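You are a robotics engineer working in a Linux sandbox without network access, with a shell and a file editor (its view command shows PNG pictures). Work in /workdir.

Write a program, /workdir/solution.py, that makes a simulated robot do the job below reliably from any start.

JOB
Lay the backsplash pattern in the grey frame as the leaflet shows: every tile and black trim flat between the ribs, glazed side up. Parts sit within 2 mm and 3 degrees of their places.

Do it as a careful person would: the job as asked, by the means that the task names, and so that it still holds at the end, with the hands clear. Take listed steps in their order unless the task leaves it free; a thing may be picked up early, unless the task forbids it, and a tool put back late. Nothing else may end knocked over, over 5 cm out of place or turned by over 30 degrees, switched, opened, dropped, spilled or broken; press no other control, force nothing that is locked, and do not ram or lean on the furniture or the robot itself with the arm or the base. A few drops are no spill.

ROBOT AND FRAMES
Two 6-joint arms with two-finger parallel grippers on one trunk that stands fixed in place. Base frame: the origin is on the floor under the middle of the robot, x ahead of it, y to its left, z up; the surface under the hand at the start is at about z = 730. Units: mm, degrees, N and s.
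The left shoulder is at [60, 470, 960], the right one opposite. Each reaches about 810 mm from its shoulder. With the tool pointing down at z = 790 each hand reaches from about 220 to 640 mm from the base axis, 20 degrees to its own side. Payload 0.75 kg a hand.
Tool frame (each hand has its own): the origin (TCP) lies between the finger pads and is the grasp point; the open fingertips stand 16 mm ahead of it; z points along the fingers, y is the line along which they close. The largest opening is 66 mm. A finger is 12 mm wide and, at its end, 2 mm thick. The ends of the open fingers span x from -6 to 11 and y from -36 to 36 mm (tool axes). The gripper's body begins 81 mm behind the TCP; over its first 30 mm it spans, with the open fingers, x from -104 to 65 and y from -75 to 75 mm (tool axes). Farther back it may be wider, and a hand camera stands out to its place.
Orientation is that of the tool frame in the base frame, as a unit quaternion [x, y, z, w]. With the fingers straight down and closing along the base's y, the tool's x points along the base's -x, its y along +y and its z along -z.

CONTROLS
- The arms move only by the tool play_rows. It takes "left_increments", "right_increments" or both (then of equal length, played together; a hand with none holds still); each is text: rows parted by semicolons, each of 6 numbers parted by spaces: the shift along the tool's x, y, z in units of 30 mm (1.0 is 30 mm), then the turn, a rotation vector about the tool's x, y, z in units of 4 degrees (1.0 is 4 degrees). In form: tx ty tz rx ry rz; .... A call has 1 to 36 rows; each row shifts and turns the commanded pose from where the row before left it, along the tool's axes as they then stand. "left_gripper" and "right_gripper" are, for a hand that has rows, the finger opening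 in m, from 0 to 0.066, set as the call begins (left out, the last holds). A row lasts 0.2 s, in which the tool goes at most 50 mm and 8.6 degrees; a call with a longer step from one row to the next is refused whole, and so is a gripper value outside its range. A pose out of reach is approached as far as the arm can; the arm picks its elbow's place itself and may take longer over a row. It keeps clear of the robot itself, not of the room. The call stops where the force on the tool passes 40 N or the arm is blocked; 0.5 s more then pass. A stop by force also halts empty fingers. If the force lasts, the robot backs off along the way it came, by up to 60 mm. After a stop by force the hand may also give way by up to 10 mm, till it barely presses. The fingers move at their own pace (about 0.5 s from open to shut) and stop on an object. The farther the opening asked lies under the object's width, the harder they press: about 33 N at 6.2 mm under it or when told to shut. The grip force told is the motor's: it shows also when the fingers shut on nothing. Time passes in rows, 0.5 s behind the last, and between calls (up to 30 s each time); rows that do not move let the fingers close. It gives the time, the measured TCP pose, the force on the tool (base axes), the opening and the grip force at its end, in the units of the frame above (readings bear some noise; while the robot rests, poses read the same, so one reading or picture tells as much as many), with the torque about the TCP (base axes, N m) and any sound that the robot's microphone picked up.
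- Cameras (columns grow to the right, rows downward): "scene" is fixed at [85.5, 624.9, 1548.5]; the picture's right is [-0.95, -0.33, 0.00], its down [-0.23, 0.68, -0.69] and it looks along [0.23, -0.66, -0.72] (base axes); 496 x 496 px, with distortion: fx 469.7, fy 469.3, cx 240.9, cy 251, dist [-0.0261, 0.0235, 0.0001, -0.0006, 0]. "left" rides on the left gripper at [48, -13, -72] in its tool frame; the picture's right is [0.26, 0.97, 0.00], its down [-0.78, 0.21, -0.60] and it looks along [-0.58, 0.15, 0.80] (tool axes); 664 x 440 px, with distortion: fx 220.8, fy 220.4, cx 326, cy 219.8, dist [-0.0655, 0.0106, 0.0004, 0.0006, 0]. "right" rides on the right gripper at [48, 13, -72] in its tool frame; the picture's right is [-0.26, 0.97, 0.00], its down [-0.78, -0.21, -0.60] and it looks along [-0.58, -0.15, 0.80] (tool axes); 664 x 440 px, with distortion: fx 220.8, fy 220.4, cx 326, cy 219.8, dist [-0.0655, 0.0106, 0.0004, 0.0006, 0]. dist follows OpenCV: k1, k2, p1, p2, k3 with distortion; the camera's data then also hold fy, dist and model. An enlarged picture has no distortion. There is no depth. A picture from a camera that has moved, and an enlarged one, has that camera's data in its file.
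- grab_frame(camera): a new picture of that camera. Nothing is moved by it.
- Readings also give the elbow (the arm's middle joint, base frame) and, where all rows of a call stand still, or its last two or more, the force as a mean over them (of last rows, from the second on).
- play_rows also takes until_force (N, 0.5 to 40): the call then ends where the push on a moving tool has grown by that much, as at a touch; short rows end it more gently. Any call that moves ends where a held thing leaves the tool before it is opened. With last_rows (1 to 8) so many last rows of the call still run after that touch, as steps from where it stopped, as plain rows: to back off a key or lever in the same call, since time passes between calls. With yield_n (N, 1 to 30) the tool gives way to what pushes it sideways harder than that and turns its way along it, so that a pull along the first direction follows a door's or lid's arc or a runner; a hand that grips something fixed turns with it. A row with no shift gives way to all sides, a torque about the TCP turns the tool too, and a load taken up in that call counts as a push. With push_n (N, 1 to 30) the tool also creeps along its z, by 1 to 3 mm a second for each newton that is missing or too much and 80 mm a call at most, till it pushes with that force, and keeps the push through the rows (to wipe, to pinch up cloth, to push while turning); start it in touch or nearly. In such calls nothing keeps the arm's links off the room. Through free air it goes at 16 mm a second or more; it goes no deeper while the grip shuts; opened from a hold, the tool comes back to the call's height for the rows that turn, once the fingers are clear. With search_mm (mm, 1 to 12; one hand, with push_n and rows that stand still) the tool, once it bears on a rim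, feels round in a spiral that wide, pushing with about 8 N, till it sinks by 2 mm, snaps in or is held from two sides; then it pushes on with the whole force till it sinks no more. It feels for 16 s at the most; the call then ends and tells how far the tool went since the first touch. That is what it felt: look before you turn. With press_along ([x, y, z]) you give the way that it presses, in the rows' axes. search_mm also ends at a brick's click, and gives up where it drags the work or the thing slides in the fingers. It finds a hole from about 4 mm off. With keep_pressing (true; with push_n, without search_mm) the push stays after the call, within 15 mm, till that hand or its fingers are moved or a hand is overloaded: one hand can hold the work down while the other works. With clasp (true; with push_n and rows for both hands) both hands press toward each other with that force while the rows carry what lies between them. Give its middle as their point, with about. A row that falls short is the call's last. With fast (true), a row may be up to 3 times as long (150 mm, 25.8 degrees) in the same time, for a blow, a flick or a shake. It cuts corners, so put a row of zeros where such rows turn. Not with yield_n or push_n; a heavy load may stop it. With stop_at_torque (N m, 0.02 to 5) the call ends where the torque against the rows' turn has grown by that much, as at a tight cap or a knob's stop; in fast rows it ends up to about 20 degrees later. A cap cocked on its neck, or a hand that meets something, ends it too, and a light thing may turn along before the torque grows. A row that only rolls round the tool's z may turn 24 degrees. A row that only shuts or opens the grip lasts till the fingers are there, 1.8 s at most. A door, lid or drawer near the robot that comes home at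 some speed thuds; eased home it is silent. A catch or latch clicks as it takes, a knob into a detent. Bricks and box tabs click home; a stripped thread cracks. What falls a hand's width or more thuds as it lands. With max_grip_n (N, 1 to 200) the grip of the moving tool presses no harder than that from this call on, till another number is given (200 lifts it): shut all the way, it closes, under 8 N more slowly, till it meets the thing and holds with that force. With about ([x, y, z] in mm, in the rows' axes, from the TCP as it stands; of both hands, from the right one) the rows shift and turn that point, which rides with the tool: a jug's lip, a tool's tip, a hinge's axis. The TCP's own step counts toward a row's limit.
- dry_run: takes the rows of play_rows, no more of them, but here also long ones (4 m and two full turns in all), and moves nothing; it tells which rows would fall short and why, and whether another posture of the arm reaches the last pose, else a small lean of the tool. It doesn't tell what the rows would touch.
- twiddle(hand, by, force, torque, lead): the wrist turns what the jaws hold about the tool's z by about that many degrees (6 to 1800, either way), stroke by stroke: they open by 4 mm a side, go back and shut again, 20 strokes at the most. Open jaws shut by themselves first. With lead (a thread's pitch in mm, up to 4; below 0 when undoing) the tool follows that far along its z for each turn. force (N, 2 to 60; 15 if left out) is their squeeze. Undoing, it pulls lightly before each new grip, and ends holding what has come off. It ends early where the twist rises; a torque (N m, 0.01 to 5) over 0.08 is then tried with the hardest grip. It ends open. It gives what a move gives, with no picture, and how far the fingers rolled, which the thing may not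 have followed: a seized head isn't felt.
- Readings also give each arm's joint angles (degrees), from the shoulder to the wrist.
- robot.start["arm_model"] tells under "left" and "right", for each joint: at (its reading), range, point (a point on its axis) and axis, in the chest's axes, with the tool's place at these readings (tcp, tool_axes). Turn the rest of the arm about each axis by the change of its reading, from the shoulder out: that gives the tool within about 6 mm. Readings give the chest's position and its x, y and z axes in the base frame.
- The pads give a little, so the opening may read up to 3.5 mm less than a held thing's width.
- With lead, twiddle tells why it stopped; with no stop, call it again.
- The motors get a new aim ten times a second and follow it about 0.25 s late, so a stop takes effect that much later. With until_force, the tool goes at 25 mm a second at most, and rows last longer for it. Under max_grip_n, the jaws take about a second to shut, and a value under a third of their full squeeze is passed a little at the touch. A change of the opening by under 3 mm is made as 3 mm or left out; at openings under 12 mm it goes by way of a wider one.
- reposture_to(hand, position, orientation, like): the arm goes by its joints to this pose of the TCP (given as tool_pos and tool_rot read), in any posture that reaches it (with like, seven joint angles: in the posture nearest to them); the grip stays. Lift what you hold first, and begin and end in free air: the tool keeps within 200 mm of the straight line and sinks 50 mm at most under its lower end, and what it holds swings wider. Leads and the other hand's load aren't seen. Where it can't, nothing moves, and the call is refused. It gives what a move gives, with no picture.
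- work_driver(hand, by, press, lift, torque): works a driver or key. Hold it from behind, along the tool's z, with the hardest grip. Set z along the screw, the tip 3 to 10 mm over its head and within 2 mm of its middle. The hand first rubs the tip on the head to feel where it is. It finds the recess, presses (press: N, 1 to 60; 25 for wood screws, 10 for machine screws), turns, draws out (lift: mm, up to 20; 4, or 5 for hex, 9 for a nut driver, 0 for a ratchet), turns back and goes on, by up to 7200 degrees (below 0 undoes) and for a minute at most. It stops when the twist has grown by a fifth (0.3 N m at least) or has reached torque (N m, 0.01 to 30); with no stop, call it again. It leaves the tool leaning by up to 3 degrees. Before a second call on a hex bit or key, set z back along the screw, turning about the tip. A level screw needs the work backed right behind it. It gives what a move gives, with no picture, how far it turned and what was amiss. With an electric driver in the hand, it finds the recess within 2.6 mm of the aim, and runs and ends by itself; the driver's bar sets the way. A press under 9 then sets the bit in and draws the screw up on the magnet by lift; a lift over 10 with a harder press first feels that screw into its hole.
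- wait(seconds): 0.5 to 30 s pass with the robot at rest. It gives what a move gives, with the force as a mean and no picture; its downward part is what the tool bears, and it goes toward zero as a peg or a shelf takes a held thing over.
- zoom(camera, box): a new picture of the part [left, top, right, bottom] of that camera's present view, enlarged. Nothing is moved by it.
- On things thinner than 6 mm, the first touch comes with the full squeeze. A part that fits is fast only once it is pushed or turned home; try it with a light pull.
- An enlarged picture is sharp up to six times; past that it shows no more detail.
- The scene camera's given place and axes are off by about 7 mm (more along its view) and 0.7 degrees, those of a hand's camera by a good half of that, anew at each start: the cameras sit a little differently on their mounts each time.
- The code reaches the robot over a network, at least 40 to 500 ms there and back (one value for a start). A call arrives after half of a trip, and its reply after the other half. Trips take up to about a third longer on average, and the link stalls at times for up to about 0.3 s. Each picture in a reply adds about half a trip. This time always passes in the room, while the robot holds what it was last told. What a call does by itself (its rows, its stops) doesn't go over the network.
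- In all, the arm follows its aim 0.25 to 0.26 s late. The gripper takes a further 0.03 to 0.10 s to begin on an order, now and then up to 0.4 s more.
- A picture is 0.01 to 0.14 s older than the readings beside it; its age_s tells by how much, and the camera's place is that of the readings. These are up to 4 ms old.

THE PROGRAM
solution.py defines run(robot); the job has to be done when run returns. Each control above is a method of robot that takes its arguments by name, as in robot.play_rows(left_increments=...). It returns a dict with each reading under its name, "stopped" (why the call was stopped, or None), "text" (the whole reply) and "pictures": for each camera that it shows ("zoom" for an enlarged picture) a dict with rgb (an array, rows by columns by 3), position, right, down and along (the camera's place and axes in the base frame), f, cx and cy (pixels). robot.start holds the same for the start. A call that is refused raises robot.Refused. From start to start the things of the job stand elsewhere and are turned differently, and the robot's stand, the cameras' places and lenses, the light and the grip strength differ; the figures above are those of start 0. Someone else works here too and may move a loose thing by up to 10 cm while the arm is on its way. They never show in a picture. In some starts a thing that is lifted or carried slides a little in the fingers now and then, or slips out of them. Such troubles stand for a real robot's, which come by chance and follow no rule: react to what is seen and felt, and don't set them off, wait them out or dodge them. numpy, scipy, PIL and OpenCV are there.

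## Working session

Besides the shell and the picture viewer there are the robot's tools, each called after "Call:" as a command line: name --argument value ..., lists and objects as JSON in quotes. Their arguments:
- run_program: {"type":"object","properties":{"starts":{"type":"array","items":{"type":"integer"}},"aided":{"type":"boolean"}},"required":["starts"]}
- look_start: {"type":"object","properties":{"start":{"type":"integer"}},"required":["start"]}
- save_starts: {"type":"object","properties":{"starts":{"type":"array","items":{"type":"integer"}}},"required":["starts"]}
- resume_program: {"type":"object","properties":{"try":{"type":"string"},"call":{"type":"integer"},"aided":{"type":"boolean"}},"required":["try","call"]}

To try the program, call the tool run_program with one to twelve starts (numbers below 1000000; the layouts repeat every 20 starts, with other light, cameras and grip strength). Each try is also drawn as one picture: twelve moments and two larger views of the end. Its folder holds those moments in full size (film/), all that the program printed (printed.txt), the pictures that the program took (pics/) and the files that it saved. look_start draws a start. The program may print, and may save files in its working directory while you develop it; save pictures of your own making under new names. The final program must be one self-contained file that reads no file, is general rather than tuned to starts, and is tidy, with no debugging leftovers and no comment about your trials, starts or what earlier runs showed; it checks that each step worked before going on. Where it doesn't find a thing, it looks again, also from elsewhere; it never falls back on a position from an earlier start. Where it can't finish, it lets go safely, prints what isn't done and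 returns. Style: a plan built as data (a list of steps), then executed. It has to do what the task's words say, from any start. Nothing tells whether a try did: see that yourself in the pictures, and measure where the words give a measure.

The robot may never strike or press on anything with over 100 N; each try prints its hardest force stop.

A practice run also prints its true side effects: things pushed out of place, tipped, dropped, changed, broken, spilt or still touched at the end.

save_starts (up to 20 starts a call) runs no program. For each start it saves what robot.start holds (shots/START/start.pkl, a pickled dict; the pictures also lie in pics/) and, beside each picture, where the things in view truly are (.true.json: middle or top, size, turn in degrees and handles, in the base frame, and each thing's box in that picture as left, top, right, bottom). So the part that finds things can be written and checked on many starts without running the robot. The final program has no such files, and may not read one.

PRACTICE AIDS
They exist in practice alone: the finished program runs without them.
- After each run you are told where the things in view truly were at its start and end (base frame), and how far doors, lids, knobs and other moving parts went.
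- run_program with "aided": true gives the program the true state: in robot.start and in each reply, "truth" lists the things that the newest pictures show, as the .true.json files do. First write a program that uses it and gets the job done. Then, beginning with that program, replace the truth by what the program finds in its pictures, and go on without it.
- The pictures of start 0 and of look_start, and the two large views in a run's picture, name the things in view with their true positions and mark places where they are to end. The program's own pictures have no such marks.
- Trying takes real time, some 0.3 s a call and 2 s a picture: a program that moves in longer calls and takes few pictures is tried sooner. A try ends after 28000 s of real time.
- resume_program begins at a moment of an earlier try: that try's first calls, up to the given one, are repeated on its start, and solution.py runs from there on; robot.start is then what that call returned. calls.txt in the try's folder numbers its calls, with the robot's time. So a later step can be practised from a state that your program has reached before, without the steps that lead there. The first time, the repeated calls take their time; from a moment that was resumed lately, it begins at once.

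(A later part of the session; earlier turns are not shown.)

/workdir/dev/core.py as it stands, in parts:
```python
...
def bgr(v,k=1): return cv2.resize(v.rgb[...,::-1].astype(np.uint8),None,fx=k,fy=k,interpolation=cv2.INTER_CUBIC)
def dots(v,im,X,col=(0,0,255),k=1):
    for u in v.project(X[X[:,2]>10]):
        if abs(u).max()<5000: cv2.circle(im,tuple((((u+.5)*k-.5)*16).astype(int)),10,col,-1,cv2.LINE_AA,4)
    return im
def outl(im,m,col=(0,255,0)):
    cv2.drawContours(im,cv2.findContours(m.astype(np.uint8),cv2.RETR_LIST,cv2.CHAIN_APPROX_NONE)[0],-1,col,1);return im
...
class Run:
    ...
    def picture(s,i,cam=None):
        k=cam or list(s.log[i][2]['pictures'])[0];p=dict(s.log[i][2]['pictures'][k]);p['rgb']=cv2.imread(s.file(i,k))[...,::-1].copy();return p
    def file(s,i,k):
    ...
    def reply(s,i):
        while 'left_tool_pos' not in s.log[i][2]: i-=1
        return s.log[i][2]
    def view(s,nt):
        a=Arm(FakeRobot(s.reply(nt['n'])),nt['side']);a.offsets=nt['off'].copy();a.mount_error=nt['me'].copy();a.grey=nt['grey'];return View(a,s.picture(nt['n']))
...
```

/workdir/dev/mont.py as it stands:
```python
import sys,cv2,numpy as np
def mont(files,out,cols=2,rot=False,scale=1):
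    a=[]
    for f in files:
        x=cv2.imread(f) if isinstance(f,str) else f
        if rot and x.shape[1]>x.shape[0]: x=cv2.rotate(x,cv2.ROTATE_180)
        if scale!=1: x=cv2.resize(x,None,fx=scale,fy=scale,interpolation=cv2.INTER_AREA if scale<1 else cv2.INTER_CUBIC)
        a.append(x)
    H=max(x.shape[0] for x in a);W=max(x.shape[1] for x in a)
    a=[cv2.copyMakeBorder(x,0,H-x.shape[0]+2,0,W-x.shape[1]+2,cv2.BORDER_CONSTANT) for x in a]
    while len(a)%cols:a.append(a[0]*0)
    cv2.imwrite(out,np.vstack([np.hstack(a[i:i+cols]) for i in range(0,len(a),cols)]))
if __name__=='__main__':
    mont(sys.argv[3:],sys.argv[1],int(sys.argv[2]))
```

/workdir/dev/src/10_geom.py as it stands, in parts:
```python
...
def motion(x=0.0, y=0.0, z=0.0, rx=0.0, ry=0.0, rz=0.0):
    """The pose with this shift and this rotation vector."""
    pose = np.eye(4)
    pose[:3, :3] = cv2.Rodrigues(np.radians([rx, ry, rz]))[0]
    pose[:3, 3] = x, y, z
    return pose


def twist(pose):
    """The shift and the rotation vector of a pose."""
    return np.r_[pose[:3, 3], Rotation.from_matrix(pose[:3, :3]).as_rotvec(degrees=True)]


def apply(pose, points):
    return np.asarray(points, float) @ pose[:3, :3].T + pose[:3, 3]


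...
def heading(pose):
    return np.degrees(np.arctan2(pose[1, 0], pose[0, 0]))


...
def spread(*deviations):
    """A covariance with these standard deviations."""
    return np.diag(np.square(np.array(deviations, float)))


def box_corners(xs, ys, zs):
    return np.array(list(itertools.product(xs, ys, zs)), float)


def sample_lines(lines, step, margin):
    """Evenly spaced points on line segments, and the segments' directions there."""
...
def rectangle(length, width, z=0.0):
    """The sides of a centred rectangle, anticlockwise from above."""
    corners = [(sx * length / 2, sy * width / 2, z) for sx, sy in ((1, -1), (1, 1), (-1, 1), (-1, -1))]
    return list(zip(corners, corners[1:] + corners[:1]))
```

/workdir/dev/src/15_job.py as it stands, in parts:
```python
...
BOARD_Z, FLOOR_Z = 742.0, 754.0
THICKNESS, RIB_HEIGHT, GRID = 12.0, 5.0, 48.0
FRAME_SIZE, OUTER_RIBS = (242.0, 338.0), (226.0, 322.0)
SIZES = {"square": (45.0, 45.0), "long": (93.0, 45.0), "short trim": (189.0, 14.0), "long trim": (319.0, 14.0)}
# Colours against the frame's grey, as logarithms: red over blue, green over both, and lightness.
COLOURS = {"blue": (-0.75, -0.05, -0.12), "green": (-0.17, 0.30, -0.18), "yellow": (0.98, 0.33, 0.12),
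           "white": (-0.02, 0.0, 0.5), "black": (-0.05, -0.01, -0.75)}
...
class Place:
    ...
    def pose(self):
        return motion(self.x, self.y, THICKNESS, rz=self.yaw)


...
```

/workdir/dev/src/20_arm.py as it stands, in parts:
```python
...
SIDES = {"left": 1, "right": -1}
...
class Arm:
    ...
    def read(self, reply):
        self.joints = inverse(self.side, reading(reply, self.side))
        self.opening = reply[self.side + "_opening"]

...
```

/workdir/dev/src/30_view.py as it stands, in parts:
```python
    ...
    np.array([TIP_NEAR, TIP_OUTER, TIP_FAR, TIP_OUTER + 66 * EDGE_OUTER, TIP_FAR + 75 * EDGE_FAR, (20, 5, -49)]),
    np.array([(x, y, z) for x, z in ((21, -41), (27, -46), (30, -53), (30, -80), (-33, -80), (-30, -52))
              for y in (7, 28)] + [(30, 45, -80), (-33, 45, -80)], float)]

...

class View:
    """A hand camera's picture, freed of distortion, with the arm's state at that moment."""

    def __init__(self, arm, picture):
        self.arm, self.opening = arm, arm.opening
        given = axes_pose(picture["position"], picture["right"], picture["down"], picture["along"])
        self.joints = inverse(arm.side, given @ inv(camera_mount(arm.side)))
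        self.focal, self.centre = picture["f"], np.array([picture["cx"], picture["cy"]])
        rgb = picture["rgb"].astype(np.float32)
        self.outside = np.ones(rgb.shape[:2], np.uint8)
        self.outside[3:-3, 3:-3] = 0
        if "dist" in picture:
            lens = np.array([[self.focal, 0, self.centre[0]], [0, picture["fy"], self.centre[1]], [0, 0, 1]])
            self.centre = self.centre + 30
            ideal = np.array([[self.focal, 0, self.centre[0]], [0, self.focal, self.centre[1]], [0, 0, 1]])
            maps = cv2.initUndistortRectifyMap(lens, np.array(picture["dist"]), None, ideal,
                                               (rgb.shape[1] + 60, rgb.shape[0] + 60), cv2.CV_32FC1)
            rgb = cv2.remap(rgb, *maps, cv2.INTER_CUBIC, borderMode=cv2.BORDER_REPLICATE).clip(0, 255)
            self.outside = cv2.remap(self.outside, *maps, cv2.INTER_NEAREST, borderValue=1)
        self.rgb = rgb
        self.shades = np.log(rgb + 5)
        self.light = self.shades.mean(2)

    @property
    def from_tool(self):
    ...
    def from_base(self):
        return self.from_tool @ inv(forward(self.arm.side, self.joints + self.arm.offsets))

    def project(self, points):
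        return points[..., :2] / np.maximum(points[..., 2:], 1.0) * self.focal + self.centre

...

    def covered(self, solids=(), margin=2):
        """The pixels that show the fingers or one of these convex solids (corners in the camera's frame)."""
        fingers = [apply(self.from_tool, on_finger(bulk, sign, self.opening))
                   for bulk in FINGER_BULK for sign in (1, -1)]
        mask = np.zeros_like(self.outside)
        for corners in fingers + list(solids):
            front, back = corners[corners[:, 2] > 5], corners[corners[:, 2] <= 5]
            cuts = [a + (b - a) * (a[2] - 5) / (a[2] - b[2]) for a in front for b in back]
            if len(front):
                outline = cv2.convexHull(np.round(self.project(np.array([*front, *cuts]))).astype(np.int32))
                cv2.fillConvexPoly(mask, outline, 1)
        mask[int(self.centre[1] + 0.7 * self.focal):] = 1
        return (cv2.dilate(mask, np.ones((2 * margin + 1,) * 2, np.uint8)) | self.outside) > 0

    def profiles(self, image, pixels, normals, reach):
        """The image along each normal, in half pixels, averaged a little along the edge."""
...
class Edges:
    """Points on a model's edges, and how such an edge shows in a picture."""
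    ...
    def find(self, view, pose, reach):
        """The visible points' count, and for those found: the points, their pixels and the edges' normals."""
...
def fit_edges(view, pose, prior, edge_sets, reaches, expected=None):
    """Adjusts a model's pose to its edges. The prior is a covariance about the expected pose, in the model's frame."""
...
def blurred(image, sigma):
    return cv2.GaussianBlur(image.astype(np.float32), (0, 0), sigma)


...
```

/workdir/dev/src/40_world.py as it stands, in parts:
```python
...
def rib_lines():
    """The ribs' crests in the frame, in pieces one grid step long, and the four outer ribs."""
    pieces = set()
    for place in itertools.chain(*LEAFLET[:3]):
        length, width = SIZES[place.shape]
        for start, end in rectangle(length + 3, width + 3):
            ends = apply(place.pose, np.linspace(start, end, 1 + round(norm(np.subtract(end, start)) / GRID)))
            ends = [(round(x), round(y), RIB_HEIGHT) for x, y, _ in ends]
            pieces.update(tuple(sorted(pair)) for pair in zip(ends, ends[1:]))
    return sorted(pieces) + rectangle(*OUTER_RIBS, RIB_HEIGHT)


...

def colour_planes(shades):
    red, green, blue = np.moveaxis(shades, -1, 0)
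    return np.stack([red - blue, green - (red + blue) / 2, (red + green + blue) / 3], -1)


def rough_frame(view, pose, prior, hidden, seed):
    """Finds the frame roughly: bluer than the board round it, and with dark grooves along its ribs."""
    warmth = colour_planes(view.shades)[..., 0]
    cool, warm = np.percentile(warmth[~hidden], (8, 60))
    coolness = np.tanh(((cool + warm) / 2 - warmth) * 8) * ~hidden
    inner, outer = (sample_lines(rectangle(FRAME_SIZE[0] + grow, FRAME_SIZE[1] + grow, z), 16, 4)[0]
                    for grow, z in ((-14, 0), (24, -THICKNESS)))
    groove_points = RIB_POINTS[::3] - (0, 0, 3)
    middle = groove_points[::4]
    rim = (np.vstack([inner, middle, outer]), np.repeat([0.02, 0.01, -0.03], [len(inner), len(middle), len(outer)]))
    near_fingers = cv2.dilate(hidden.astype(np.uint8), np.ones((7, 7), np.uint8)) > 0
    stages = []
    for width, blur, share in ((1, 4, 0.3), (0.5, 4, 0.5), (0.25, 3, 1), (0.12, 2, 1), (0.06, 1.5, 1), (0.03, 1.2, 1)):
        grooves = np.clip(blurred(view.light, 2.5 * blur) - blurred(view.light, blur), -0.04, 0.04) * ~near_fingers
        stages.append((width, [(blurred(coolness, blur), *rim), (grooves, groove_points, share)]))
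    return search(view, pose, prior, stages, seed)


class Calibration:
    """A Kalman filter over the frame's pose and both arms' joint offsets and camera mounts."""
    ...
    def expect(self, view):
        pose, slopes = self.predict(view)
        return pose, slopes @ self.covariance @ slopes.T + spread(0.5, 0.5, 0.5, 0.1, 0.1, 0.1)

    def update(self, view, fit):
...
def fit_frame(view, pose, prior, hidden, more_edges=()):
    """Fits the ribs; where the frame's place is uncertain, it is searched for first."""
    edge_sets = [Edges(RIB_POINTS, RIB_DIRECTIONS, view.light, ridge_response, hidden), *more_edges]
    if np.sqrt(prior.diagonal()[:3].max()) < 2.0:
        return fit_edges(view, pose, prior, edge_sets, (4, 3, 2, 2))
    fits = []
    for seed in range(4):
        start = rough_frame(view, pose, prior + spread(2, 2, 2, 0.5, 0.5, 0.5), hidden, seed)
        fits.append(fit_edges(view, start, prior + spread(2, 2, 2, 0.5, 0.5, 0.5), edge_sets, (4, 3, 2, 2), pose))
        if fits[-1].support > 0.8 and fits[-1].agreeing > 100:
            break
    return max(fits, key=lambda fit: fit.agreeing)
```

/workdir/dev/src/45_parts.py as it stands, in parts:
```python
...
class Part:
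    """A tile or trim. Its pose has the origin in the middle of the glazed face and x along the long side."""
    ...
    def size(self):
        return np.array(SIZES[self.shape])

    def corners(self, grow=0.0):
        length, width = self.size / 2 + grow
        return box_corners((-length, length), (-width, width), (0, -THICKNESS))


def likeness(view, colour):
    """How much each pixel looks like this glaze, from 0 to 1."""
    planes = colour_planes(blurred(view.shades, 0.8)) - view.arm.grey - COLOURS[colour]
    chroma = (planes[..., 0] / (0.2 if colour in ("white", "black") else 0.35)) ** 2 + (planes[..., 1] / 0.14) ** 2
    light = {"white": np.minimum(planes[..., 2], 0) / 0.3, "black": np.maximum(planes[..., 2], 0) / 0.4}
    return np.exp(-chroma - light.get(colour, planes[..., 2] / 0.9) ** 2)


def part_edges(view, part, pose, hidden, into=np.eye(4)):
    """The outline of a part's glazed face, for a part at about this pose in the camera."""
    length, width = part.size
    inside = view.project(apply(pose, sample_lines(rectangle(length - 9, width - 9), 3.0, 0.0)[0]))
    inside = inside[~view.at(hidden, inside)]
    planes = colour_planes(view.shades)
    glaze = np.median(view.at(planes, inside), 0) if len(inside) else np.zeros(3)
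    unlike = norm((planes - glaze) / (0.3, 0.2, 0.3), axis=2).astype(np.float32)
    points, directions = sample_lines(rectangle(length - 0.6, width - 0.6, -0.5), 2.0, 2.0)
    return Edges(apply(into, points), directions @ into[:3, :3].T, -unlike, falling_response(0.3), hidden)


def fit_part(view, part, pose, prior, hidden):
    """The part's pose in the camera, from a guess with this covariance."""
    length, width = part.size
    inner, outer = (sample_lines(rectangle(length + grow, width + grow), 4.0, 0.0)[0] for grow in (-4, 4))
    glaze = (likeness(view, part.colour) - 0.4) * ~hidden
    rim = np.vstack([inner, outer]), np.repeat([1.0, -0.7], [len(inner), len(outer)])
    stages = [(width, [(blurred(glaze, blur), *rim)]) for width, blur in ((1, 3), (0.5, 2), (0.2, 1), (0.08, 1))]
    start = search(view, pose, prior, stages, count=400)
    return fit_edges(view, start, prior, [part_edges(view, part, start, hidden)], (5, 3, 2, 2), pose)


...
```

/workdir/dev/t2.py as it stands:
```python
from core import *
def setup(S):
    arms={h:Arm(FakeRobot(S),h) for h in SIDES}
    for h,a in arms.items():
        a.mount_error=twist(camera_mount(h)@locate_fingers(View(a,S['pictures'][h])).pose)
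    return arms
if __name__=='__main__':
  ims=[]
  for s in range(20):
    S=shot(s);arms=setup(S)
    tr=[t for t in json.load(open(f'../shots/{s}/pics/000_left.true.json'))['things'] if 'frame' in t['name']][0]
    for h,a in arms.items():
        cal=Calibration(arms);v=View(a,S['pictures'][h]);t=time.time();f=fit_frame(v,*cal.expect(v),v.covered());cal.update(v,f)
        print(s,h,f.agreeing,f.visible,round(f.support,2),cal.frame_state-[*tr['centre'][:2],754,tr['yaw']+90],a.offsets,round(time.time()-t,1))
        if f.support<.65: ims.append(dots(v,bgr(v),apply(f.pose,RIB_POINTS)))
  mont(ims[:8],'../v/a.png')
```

View /workdir/v/a.png

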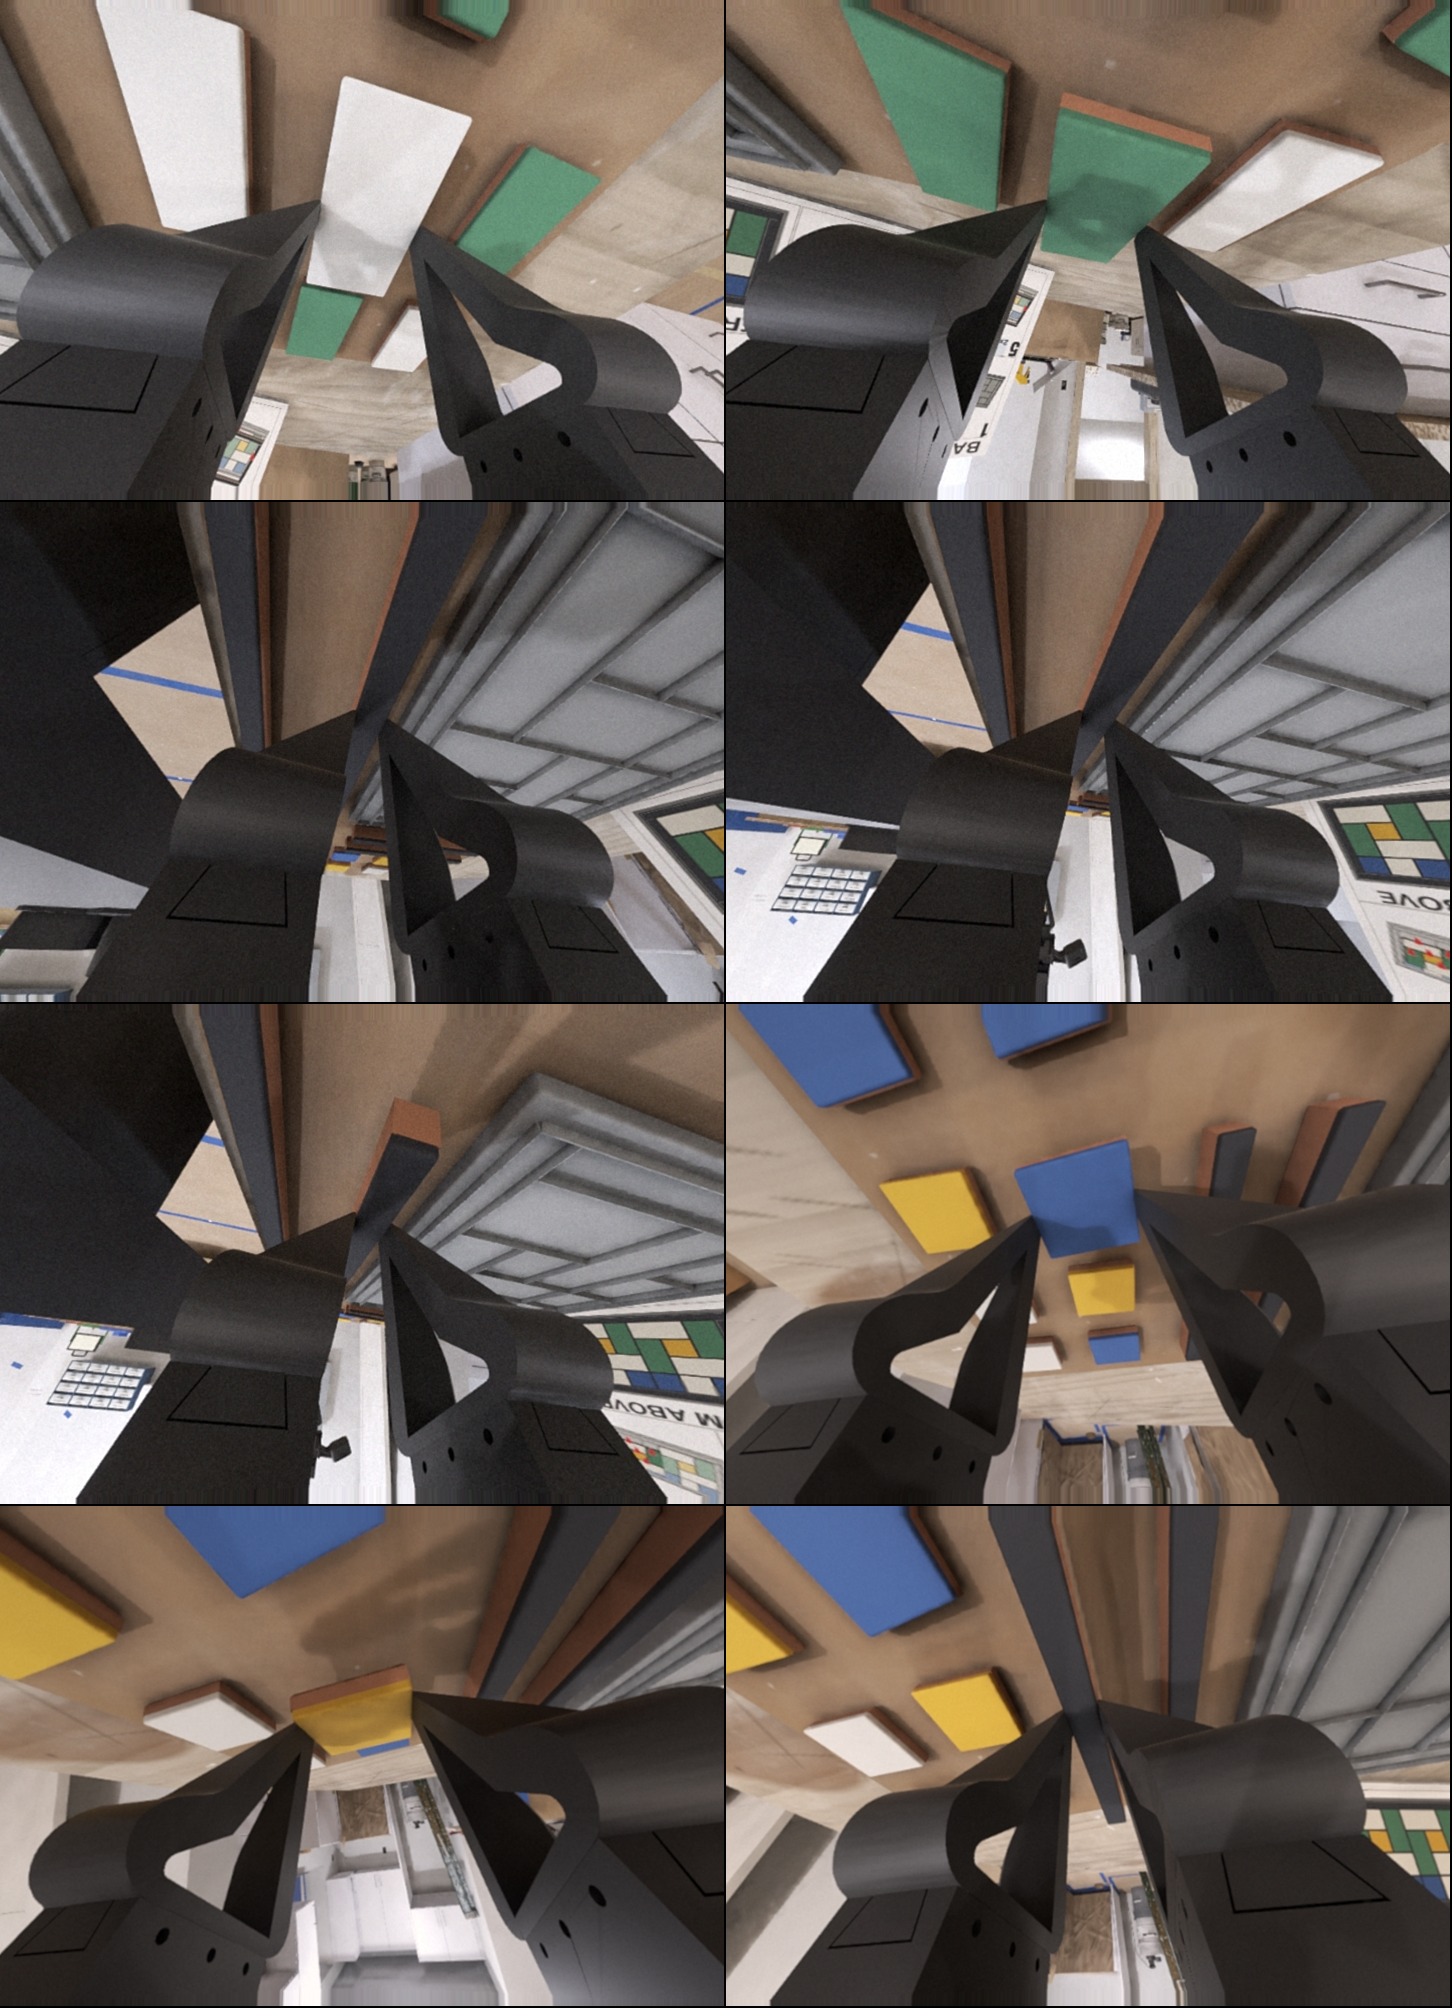

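View /workdir/v/b.png

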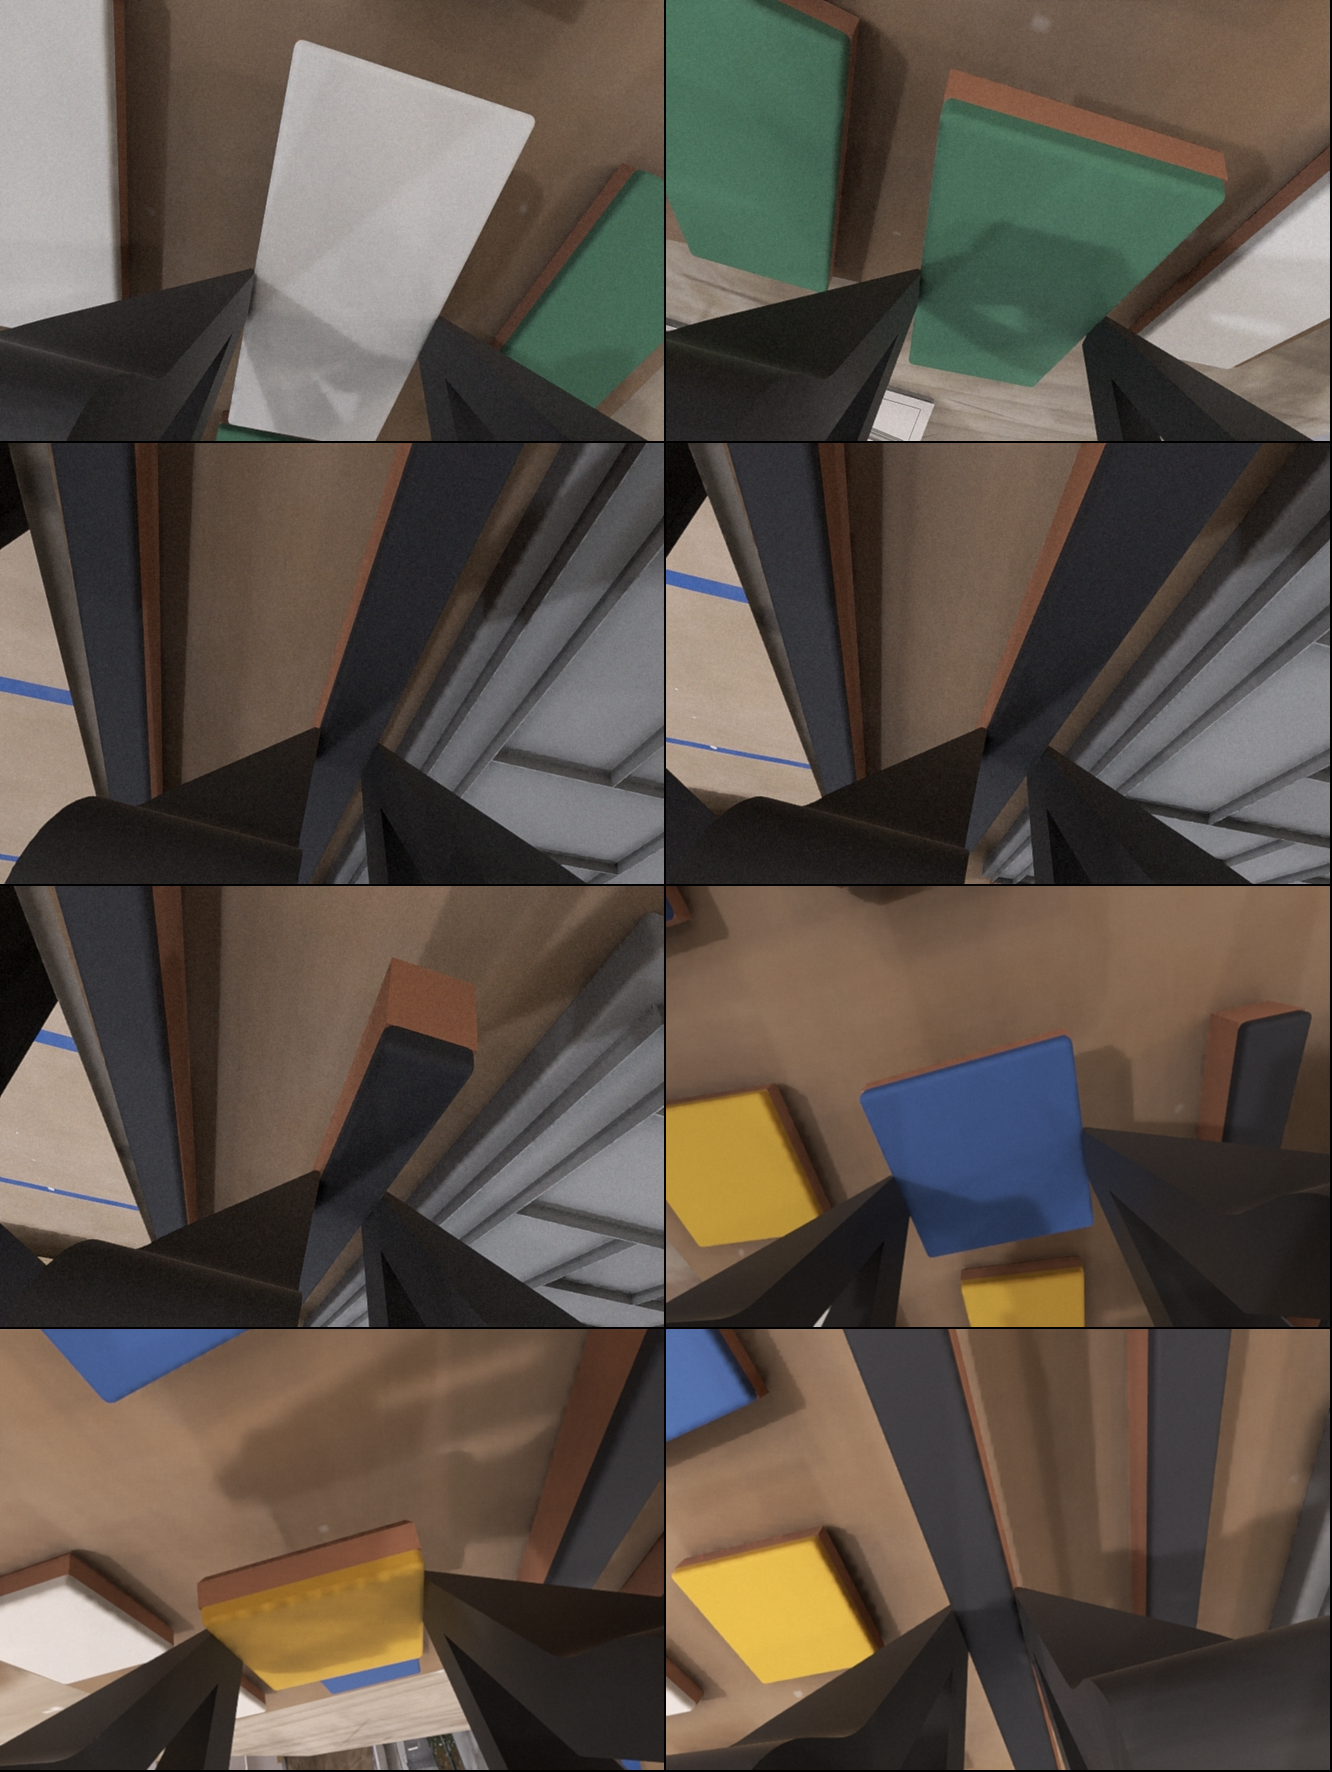

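```bash
cd /workdir/dev; python3 - <<'E'
s=open('src/45_parts.py').read()
a=s.index('def part_edges');b=s.index('def fit_part')
s=s[:a]+'''GLAZE_DEPTH, GLAZE_RADIUS, GLAZE_INSET = 3.0, 1.3, 0.1


def glaze_outline(part, eye):
    """Points on the outline of the rounded glaze as seen from this point, and the outline's directions."""
    points, directions = sample_lines(rectangle(*part.size), 2.0, 2.5)
    outward, up = np.cross(directions, (0, 0, 1)), np.array([0.0, 0.0, 1.0])
    centres = points - GLAZE_RADIUS * (outward + up)
    across = np.cross(directions, eye - centres)
    across /= norm(across, axis=1)[:, None]
    facing = (((eye - points) * outward).sum(1) > 0)[:, None]
    return np.where(facing, points - GLAZE_DEPTH * up - GLAZE_INSET * outward,
                    centres + GLAZE_RADIUS * across), directions


def glaze_response(profiles):
    """A change of colour with the glaze just inside it."""
    change = norm(gaussian_filter1d(profiles[..., :3], 1.6, axis=1, order=1), axis=2)
    return change * np.roll(profiles[..., 3], 6, axis=1) / 2.0


def part_edges(view, part, pose, hidden, into=np.eye(4)):
    """The outline of a part at about this pose in the camera, as edges of a model in which it has the pose into."""
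    points, directions = glaze_outline(part, inv(pose)[:3, 3])
    return Edges(apply(into, points), directions @ into[:3, :3].T, view.glaze(part.colour), glaze_response, hidden)


'''+s[b:]
a=s.index('def likeness');b=s.index('GLAZE_DEPTH, GL')
s=s[:a]+s[b:]
s=s.replace("likeness(view, part.colour)","view.glaze(part.colour)[..., 3]").replace("likeness(view, colour)","view.glaze(colour)[..., 3]")
open('src/45_parts.py','w').write(s)
s=open('src/40_world.py').read()
a=s.index('def colour_planes');b=s.index('def rough_frame');cp=s[a:b];s=s[:a]+s[b:]
s=s.replace('''    if np.sqrt(prior.diagonal()[:3].max()) < 2.0:
        return fit_edges(view, pose, prior, edge_sets, (4, 3, 2, 2))
    fits = []
    for seed in range(4):
        start = rough_frame(view, pose, prior + spread(2, 2, 2, 0.5, 0.5, 0.5), hidden, seed)
        fits.append(fit_edges(view, start, prior + spread(2, 2, 2, 0.5, 0.5, 0.5), edge_sets, (4, 3, 2, 2), pose))
        if fits[-1].support > 0.8 and fits[-1].agreeing > 100:
            break
''','''    fits = [fit_edges(view, pose, prior, edge_sets, (6, 4, 3, 2, 2))]
    wider = prior + spread(3, 3, 2, 0.5, 0.5, 0.7)
    for seed in range(4):
        if fits[-1].support > 0.75:
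            break
        start = rough_frame(view, pose, wider, hidden, seed)
        fits.append(fit_edges(view, start, wider, edge_sets, (4, 3, 2, 2), pose))
''')
open('src/40_world.py','w').write(s)
s=open('src/30_view.py').read()
s=s.replace('class View:',cp+'class View:')
s=s.replace('''        self.light = self.shades.mean(2)
''','''        self.light = self.shades.mean(2)
        self.glazes = {}
''')
s=s.replace('''    def covered(self''','''    def glaze(self, colour):
        """The picture in three colour planes, and a fourth: how like this glaze each pixel is, from 0 to 1."""
        if colour not in self.glazes:
            warm, green, light = np.moveaxis(colour_planes(blurred(self.shades, 0.8)) - self.arm.grey - COLOURS[colour], -1, 0)
            light = {"white": np.minimum(light, 0) / 0.4, "black": np.maximum(light, 0) / 0.4}.get(colour, light / 1.2)
            unlike = (warm / (0.22 if colour in ("white", "black") else 0.35)) ** 2 + (green / 0.14) ** 2 + light ** 2
            self.glazes[colour] = np.dstack([colour_planes(self.rgb) * (1.2, 1.6, 1), np.exp(-unlike)]).astype(np.float32)
        return self.glazes[colour]

    def covered(self''')
s=s.replace("for y in (7, 28)]","for y in (4, 28)]").replace("((21, -41), (27, -46), (30, -53), (30, -80), (-33, -80), (-30, -52))","((21, -41), (27, -46), (30, -53), (30, -80), (-20, -80), (-20, -52))")
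open('src/30_view.py','w').write(s)
E
cat > t7.py <<'E'
import core
from t2 import *
R=Run(8);S=dict(R.log[0][2]);S['pictures']={k:R.picture(0,k) for k in SIDES};arms=setup(S);cal=Calibration(arms)
cal.frame_state[:2]=[444,48];cal.covariance[:2,:2]=spread(20,20);ims=[]
for i in (3,5,7,10,12,14):
    p=R.picture(i);a=arms[R.log[i][1]['camera']];a.read(R.reply(i));v=View(a,p);pose,pr=cal.expect(v);f=fit_frame(v,pose,pr,v.covered())
    print(i,f.agreeing,f.visible,twist(inv(pose)@f.pose),cal.frame_state)
    if f.support>.6: cal.update(v,f)
V=[]
for nt in R.notes:
    if nt['tag'] in('over','overz'):
        v=R.view(nt);v.arm.offsets=arms[nt['side']].offsets;v.arm.mount_error=arms[nt['side']].mount_error;V.append((nt,v,v.covered()))
def ev(show):
    Z=[]
    for nt,v,m in V:
        p=Part(*nt['part']);p.pose=p.pose.copy();p.pose[2,3]=cal.frame_state[2]
        if 'trim' in p.shape and not show: continue
        f=fit_part(v,p,v.from_base@p.pose,spread(3,3,2,1,1,2),m);T=inv(v.from_base)@f.pose
        Z.append(np.r_[T[2,3]-cal.frame_state[2],twist(motion(rz=-heading(T))@T)[3:5],f.support])
        if show: print(nt['n'],nt['tag'],p.colour,p.shape,T[:3,3],Z[-1],heading(T).round(2),f.visible)
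    return np.array(Z)
if __name__=='__main__':
  for t,r,i in((3,1.3,.1),(2.5,1.3,.1),(3.5,1.3,.1),(3,.8,.1),(3,1.8,.1),(3,1.3,.5)):
    core.GLAZE_DEPTH,core.GLAZE_RADIUS,core.GLAZE_INSET=t,r,i;Z=ev(0);print(t,r,i,Z.mean(0),Z.std(0))
  core.GLAZE_DEPTH,core.GLAZE_RADIUS,core.GLAZE_INSET=3,1.3,.1;ev(1)
E
python3 t7.py
```

```text
3 479 606 [ 9.09 -1.21 -2.94 -1.11  3.91  5.13] [444.  48. 754.   0.]
5 454 571 [ 0.14 -1.52  0.66 -0.13  0.   -0.07] [463.29  42.05 754.23   2.08]
7 501 544 [-0.49  0.9  -0.61 -0.03  0.25  0.01] [465.32  40.78 753.83   1.34]
10 420 510 [-12.46  -9.31  -4.95  -0.08   2.92  -1.2 ] [463.52  42.37 754.39   0.74]
12 418 563 [ 1.16  2.54  3.38  0.43 -0.39  0.09] [459.98  38.83 754.46   0.26]
14 426 503 [ 1.22  0.67  1.3   0.19 -0.13  0.03] [458.51  38.06 755.33  -0.14]
3 1.3 0.1 [-1.59  0.49  0.03  0.96] [1.54 1.3  0.32 0.09]
2.5 1.3 0.1 [-1.54  0.43 -0.02  0.96] [1.51 1.29 0.3  0.08]
3.5 1.3 0.1 [-1.6   0.44  0.03  0.95] [1.55 1.14 0.37 0.09]
3 0.8 0.1 [-1.97  0.56  0.02  0.95] [1.54 1.37 0.29 0.1 ]
3 1.8 0.1 [-1.2   0.47  0.04  0.96] [1.54 1.26 0.34 0.09]
3 1.3 0.5 [-1.35  0.31 -0.02  0.96] [1.63 1.42 0.39 0.09]
30 over white long [409.16 360.64 753.74] [-0.65 -0.13  0.55  1.  ] 2.41 132
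32 over white long [409.57 361.06 753.48] [-0.91 -0.11  0.33  1.  ] 2.39 132
33 overz white long [409.6  361.29 753.96] [-0.43 -0.09  0.26  1.  ] 2.43 132
35 over white long [409.75 360.96 753.62] [-0.77 -0.06  0.43  1.  ] 2.44 132
38 over white long [409.97 361.02 754.04] [-0.35 -0.37  0.36  1.  ] 2.41 132
39 overz white long [409.91 361.27 754.03] [-0.36 -0.53  0.33  0.87] 2.43 116
57 over green long [527.67 360.15 753.49] [-0.9  -0.4   0.37  1.  ] -0.72 127
59 over green long [527.76 360.17 753.73] [-0.66 -0.3   0.35  1.  ] -1.05 132
60 overz green long [527.59 360.32 754.63] [ 0.24 -0.28  0.14  1.  ] -0.71 129
62 over green long [527.76 359.89 754.15] [-0.24 -0.24  0.24  0.99] -0.97 132
66 over green long [527.87 360.24 754.32] [-0.07 -0.51  0.13  0.98] -0.72 132
67 overz green long [528.76 360.01 754.08] [-0.31 -0.16  0.3   0.84] -0.63 132
85 over black long trim [300.23  37.67 760.77] [ 6.38 -0.71 -0.51  0.98] 89.43 231
87 over black long trim [300.41  39.74 762.45] [ 8.06 -0.05 -0.39  1.  ] 89.45 229
88 overz black long trim [300.48  41.3  763.83] [ 9.44 -0.12 -0.17  1.  ] 89.42 176
90 over black long trim [300.19  42.85 763.2 ] [ 8.81 -0.14 -0.31  0.96] 89.33 231
92 over black long trim [300.15  44.05 763.42] [ 9.03 -0.12 -0.31  0.98] 89.08 233
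93 overz black long trim [300.49  46.6  764.02] [ 9.63 -0.24 -0.29  1.  ] 89.46 129
111 over black long trim [298.41  38.62 762.01] [ 7.62 -0.21 -0.73  0.99] 89.22 274
113 over black long trim [298.42  40.85 762.96] [ 8.57 -0.21 -0.68  0.98] 89.25 290
114 overz black long trim [298.54  41.55 763.64] [ 9.25 -0.29 -0.55  0.99] 89.27 281
116 over black long trim [298.77  40.95 762.86] [ 8.47 -0.26 -0.56  0.94] 89.28 296
118 over black long trim [298.42  40.81 762.64] [ 8.25 -0.27 -0.68  0.9 ] 89.22 297
119 overz black long trim [298.31  41.62 763.83] [ 9.43 -0.37 -0.39  1.  ] 89.2 212
137 over black long trim [300.98  40.62 762.06] [ 7.67 -0.07 -0.66  0.98] 89.3 326
139 over black long trim [301.77  38.2  761.74] [ 7.35 -0.1  -0.8   0.99] 89.5 326
140 overz black long trim [301.45  39.71 762.81] [ 8.42 -0.26 -0.66  0.98] 89.44 318
142 over black long trim [301.73  40.09 761.89] [ 7.5  -0.04 -0.62  0.98] 89.36 326
144 over black long trim [301.3   40.72 761.59] [ 7.2  -0.14 -0.57  0.97] 89.32 326
145 overz black long trim [300.88  39.61 762.33] [ 7.94 -0.34 -0.66  0.97] 89.3 200
164 over blue square [ 362.19 -289.92  751.49] [-2.9   0.54 -0.06  1.  ] 92.57 84
166 over blue square [ 363.02 -289.27  752.22] [-2.17  0.31 -0.3   1.  ] 92.66 84
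167 overz blue square [ 362.95 -289.2   752.71] [-1.68 -0.45 -0.35  1.  ] 92.68 84
169 over blue square [ 363.18 -289.07  753.03] [-1.36  0.21 -0.15  1.  ] 92.66 84
174 over blue square [ 363.19 -289.62  753.28] [-1.11  0.09 -0.23  1.  ] 92.72 84
175 overz blue square [ 362.87 -289.29  753.48] [-0.91 -0.44 -0.26  0.99] 92.69 84
193 over yellow square [ 440.7  -286.22  750.87] [-3.52  3.05 -0.13  1.  ] 87.13 84
195 over yellow square [ 440.72 -286.79  751.05] [-3.34  3.43 -0.13  0.96] 87.03 84
196 overz yellow square [ 440.1  -286.8   751.53] [-2.86  3.33 -0.4   0.9 ] 87.11 84
198 over yellow square [ 441.58 -287.55  751.19] [-3.21  3.32 -0.07  0.88] 87.07 84
204 over yellow square [ 438.83 -287.72  751.28] [-3.11  0.64 -0.54  0.93] 86.92 84
205 overz yellow square [ 448.56 -287.04  747.93] [-6.46  0.84 -0.55  0.6 ] 87.02 84
223 over black short trim [ 449.99 -219.55  757.51] [3.12 0.51 1.26 1.  ] -0.34 163
225 over black short trim [ 450.45 -219.39  759.64] [5.25 0.11 1.6  0.97] -0.38 159
226 overz black short trim [ 446.51 -219.12  761.8 ] [7.41 0.15 1.16 1.  ] -0.39 145
228 over black short trim [ 448.73 -219.38  760.45] [6.06 0.03 1.32 1.  ] -0.41 163
233 over black short trim [ 449.59 -219.34  761.27] [6.88 0.06 1.3  0.99] -0.43 163
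234 overz black short trim [ 453.85 -218.56  762.57] [8.18 0.02 0.78 1.  ] -0.31 116
```

```bash
cd /workdir/dev; python3 - <<'E'
s=open('src/15_job.py').read()
s=s.replace('''THICKNESS, RIB_HEIGHT, GRID = 12.0, 5.0, 48.0''','''RIB_HEIGHT, GRID = 5.0, 48.0''')
s=s.replace('''SIZES = {"square": (45.0, 45.0), "long": (93.0, 45.0), "short trim": (189.0, 14.0), "long trim": (319.0, 14.0)}''','''SIZES = {"square": (45.0, 45.0, 12.0), "long": (93.0, 45.0, 12.0),
         "short trim": (189.0, 14.0, 22.0), "long trim": (319.0, 14.0, 22.0)}''')
s=s.replace("self.y, THICKNESS,","self.y, SIZES[self.shape][2],")
open('src/15_job.py','w').write(s)
s=open('src/40_world.py').read()
s=s.replace("length, width = SIZES[place.shape]","length, width, _ = SIZES[place.shape]").replace("(24, -THICKNESS)","(24, BOARD_Z - FLOOR_Z)")
open('src/40_world.py','w').write(s)
s=open('src/45_parts.py').read()
s=s.replace('''        length, width = self.size / 2 + grow
        return box_corners((-length, length), (-width, width), (0, -THICKNESS))''','''        length, width = self.size[:2] / 2 + grow
        return box_corners((-length, length), (-width, width), (0, -self.size[2]))''')
s=s.replace("rectangle(*part.size)","rectangle(*part.size[:2])").replace("length, width = part.size\n","length, width, _ = part.size\n")
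open('src/45_parts.py','w').write(s)
E
cat >> core.py <<'E'
def show_part(v,p,pose,m,k=2,crop=True):
    e=part_edges(v,p,pose,m);im=bgr(v,k);dots(v,im,apply(pose,e.points),(0,0,255),k)
    for u in e.find(v,pose,4)[2]: cv2.circle(im,tuple((((u+.5)*k-.5)*16).astype(int)),12,(0,255,0),-1,cv2.LINE_AA,4)
    outl(im,cv2.resize(m.astype(np.uint8),None,fx=k,fy=k,interpolation=cv2.INTER_NEAREST),(255,128,0))
    if crop:
        u=v.project(apply(pose,e.points));c=((u.clip(0,[im.shape[1]/k,im.shape[0]/k]).min(0)+u.clip(0,[im.shape[1]/k,im.shape[0]/k]).max(0))/2*k).astype(int)
        x0=int(np.clip(c[0]-260,0,max(0,im.shape[1]-520)));y0=int(np.clip(c[1]-220,0,max(0,im.shape[0]-440)));im=im[y0:y0+440,x0:x0+520]
    return im
E
sed -i 's/p.pose\[2,3\]=cal.frame_state\[2\]/p.pose[2,3]=cal.frame_state[2]-12+p.size[2]/; s/T\[2,3\]-cal.frame_state\[2\],/T[2,3]-p.pose[2,3],/' t7.py
cat > t8.py <<'E'
from t7 import *
ims=[]
for nt,v,m in V:
    if nt['n'] in(164,193,195,198,204,205,92,144,233):
        p=Part(*nt['part']);p.pose=p.pose.copy();p.pose[2,3]=cal.frame_state[2]-12+p.size[2]
        f=fit_part(v,p,v.from_base@p.pose,spread(3,3,2,1,1,2),m);ims.append(show_part(v,p,f.pose,m,1 if v.focal>300 else 3 if 'trim' not in p.shape else 2))
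mont(ims,'../v/a.png',3)
E
python3 t8.py >/dev/null
```

```text
(no output)
```

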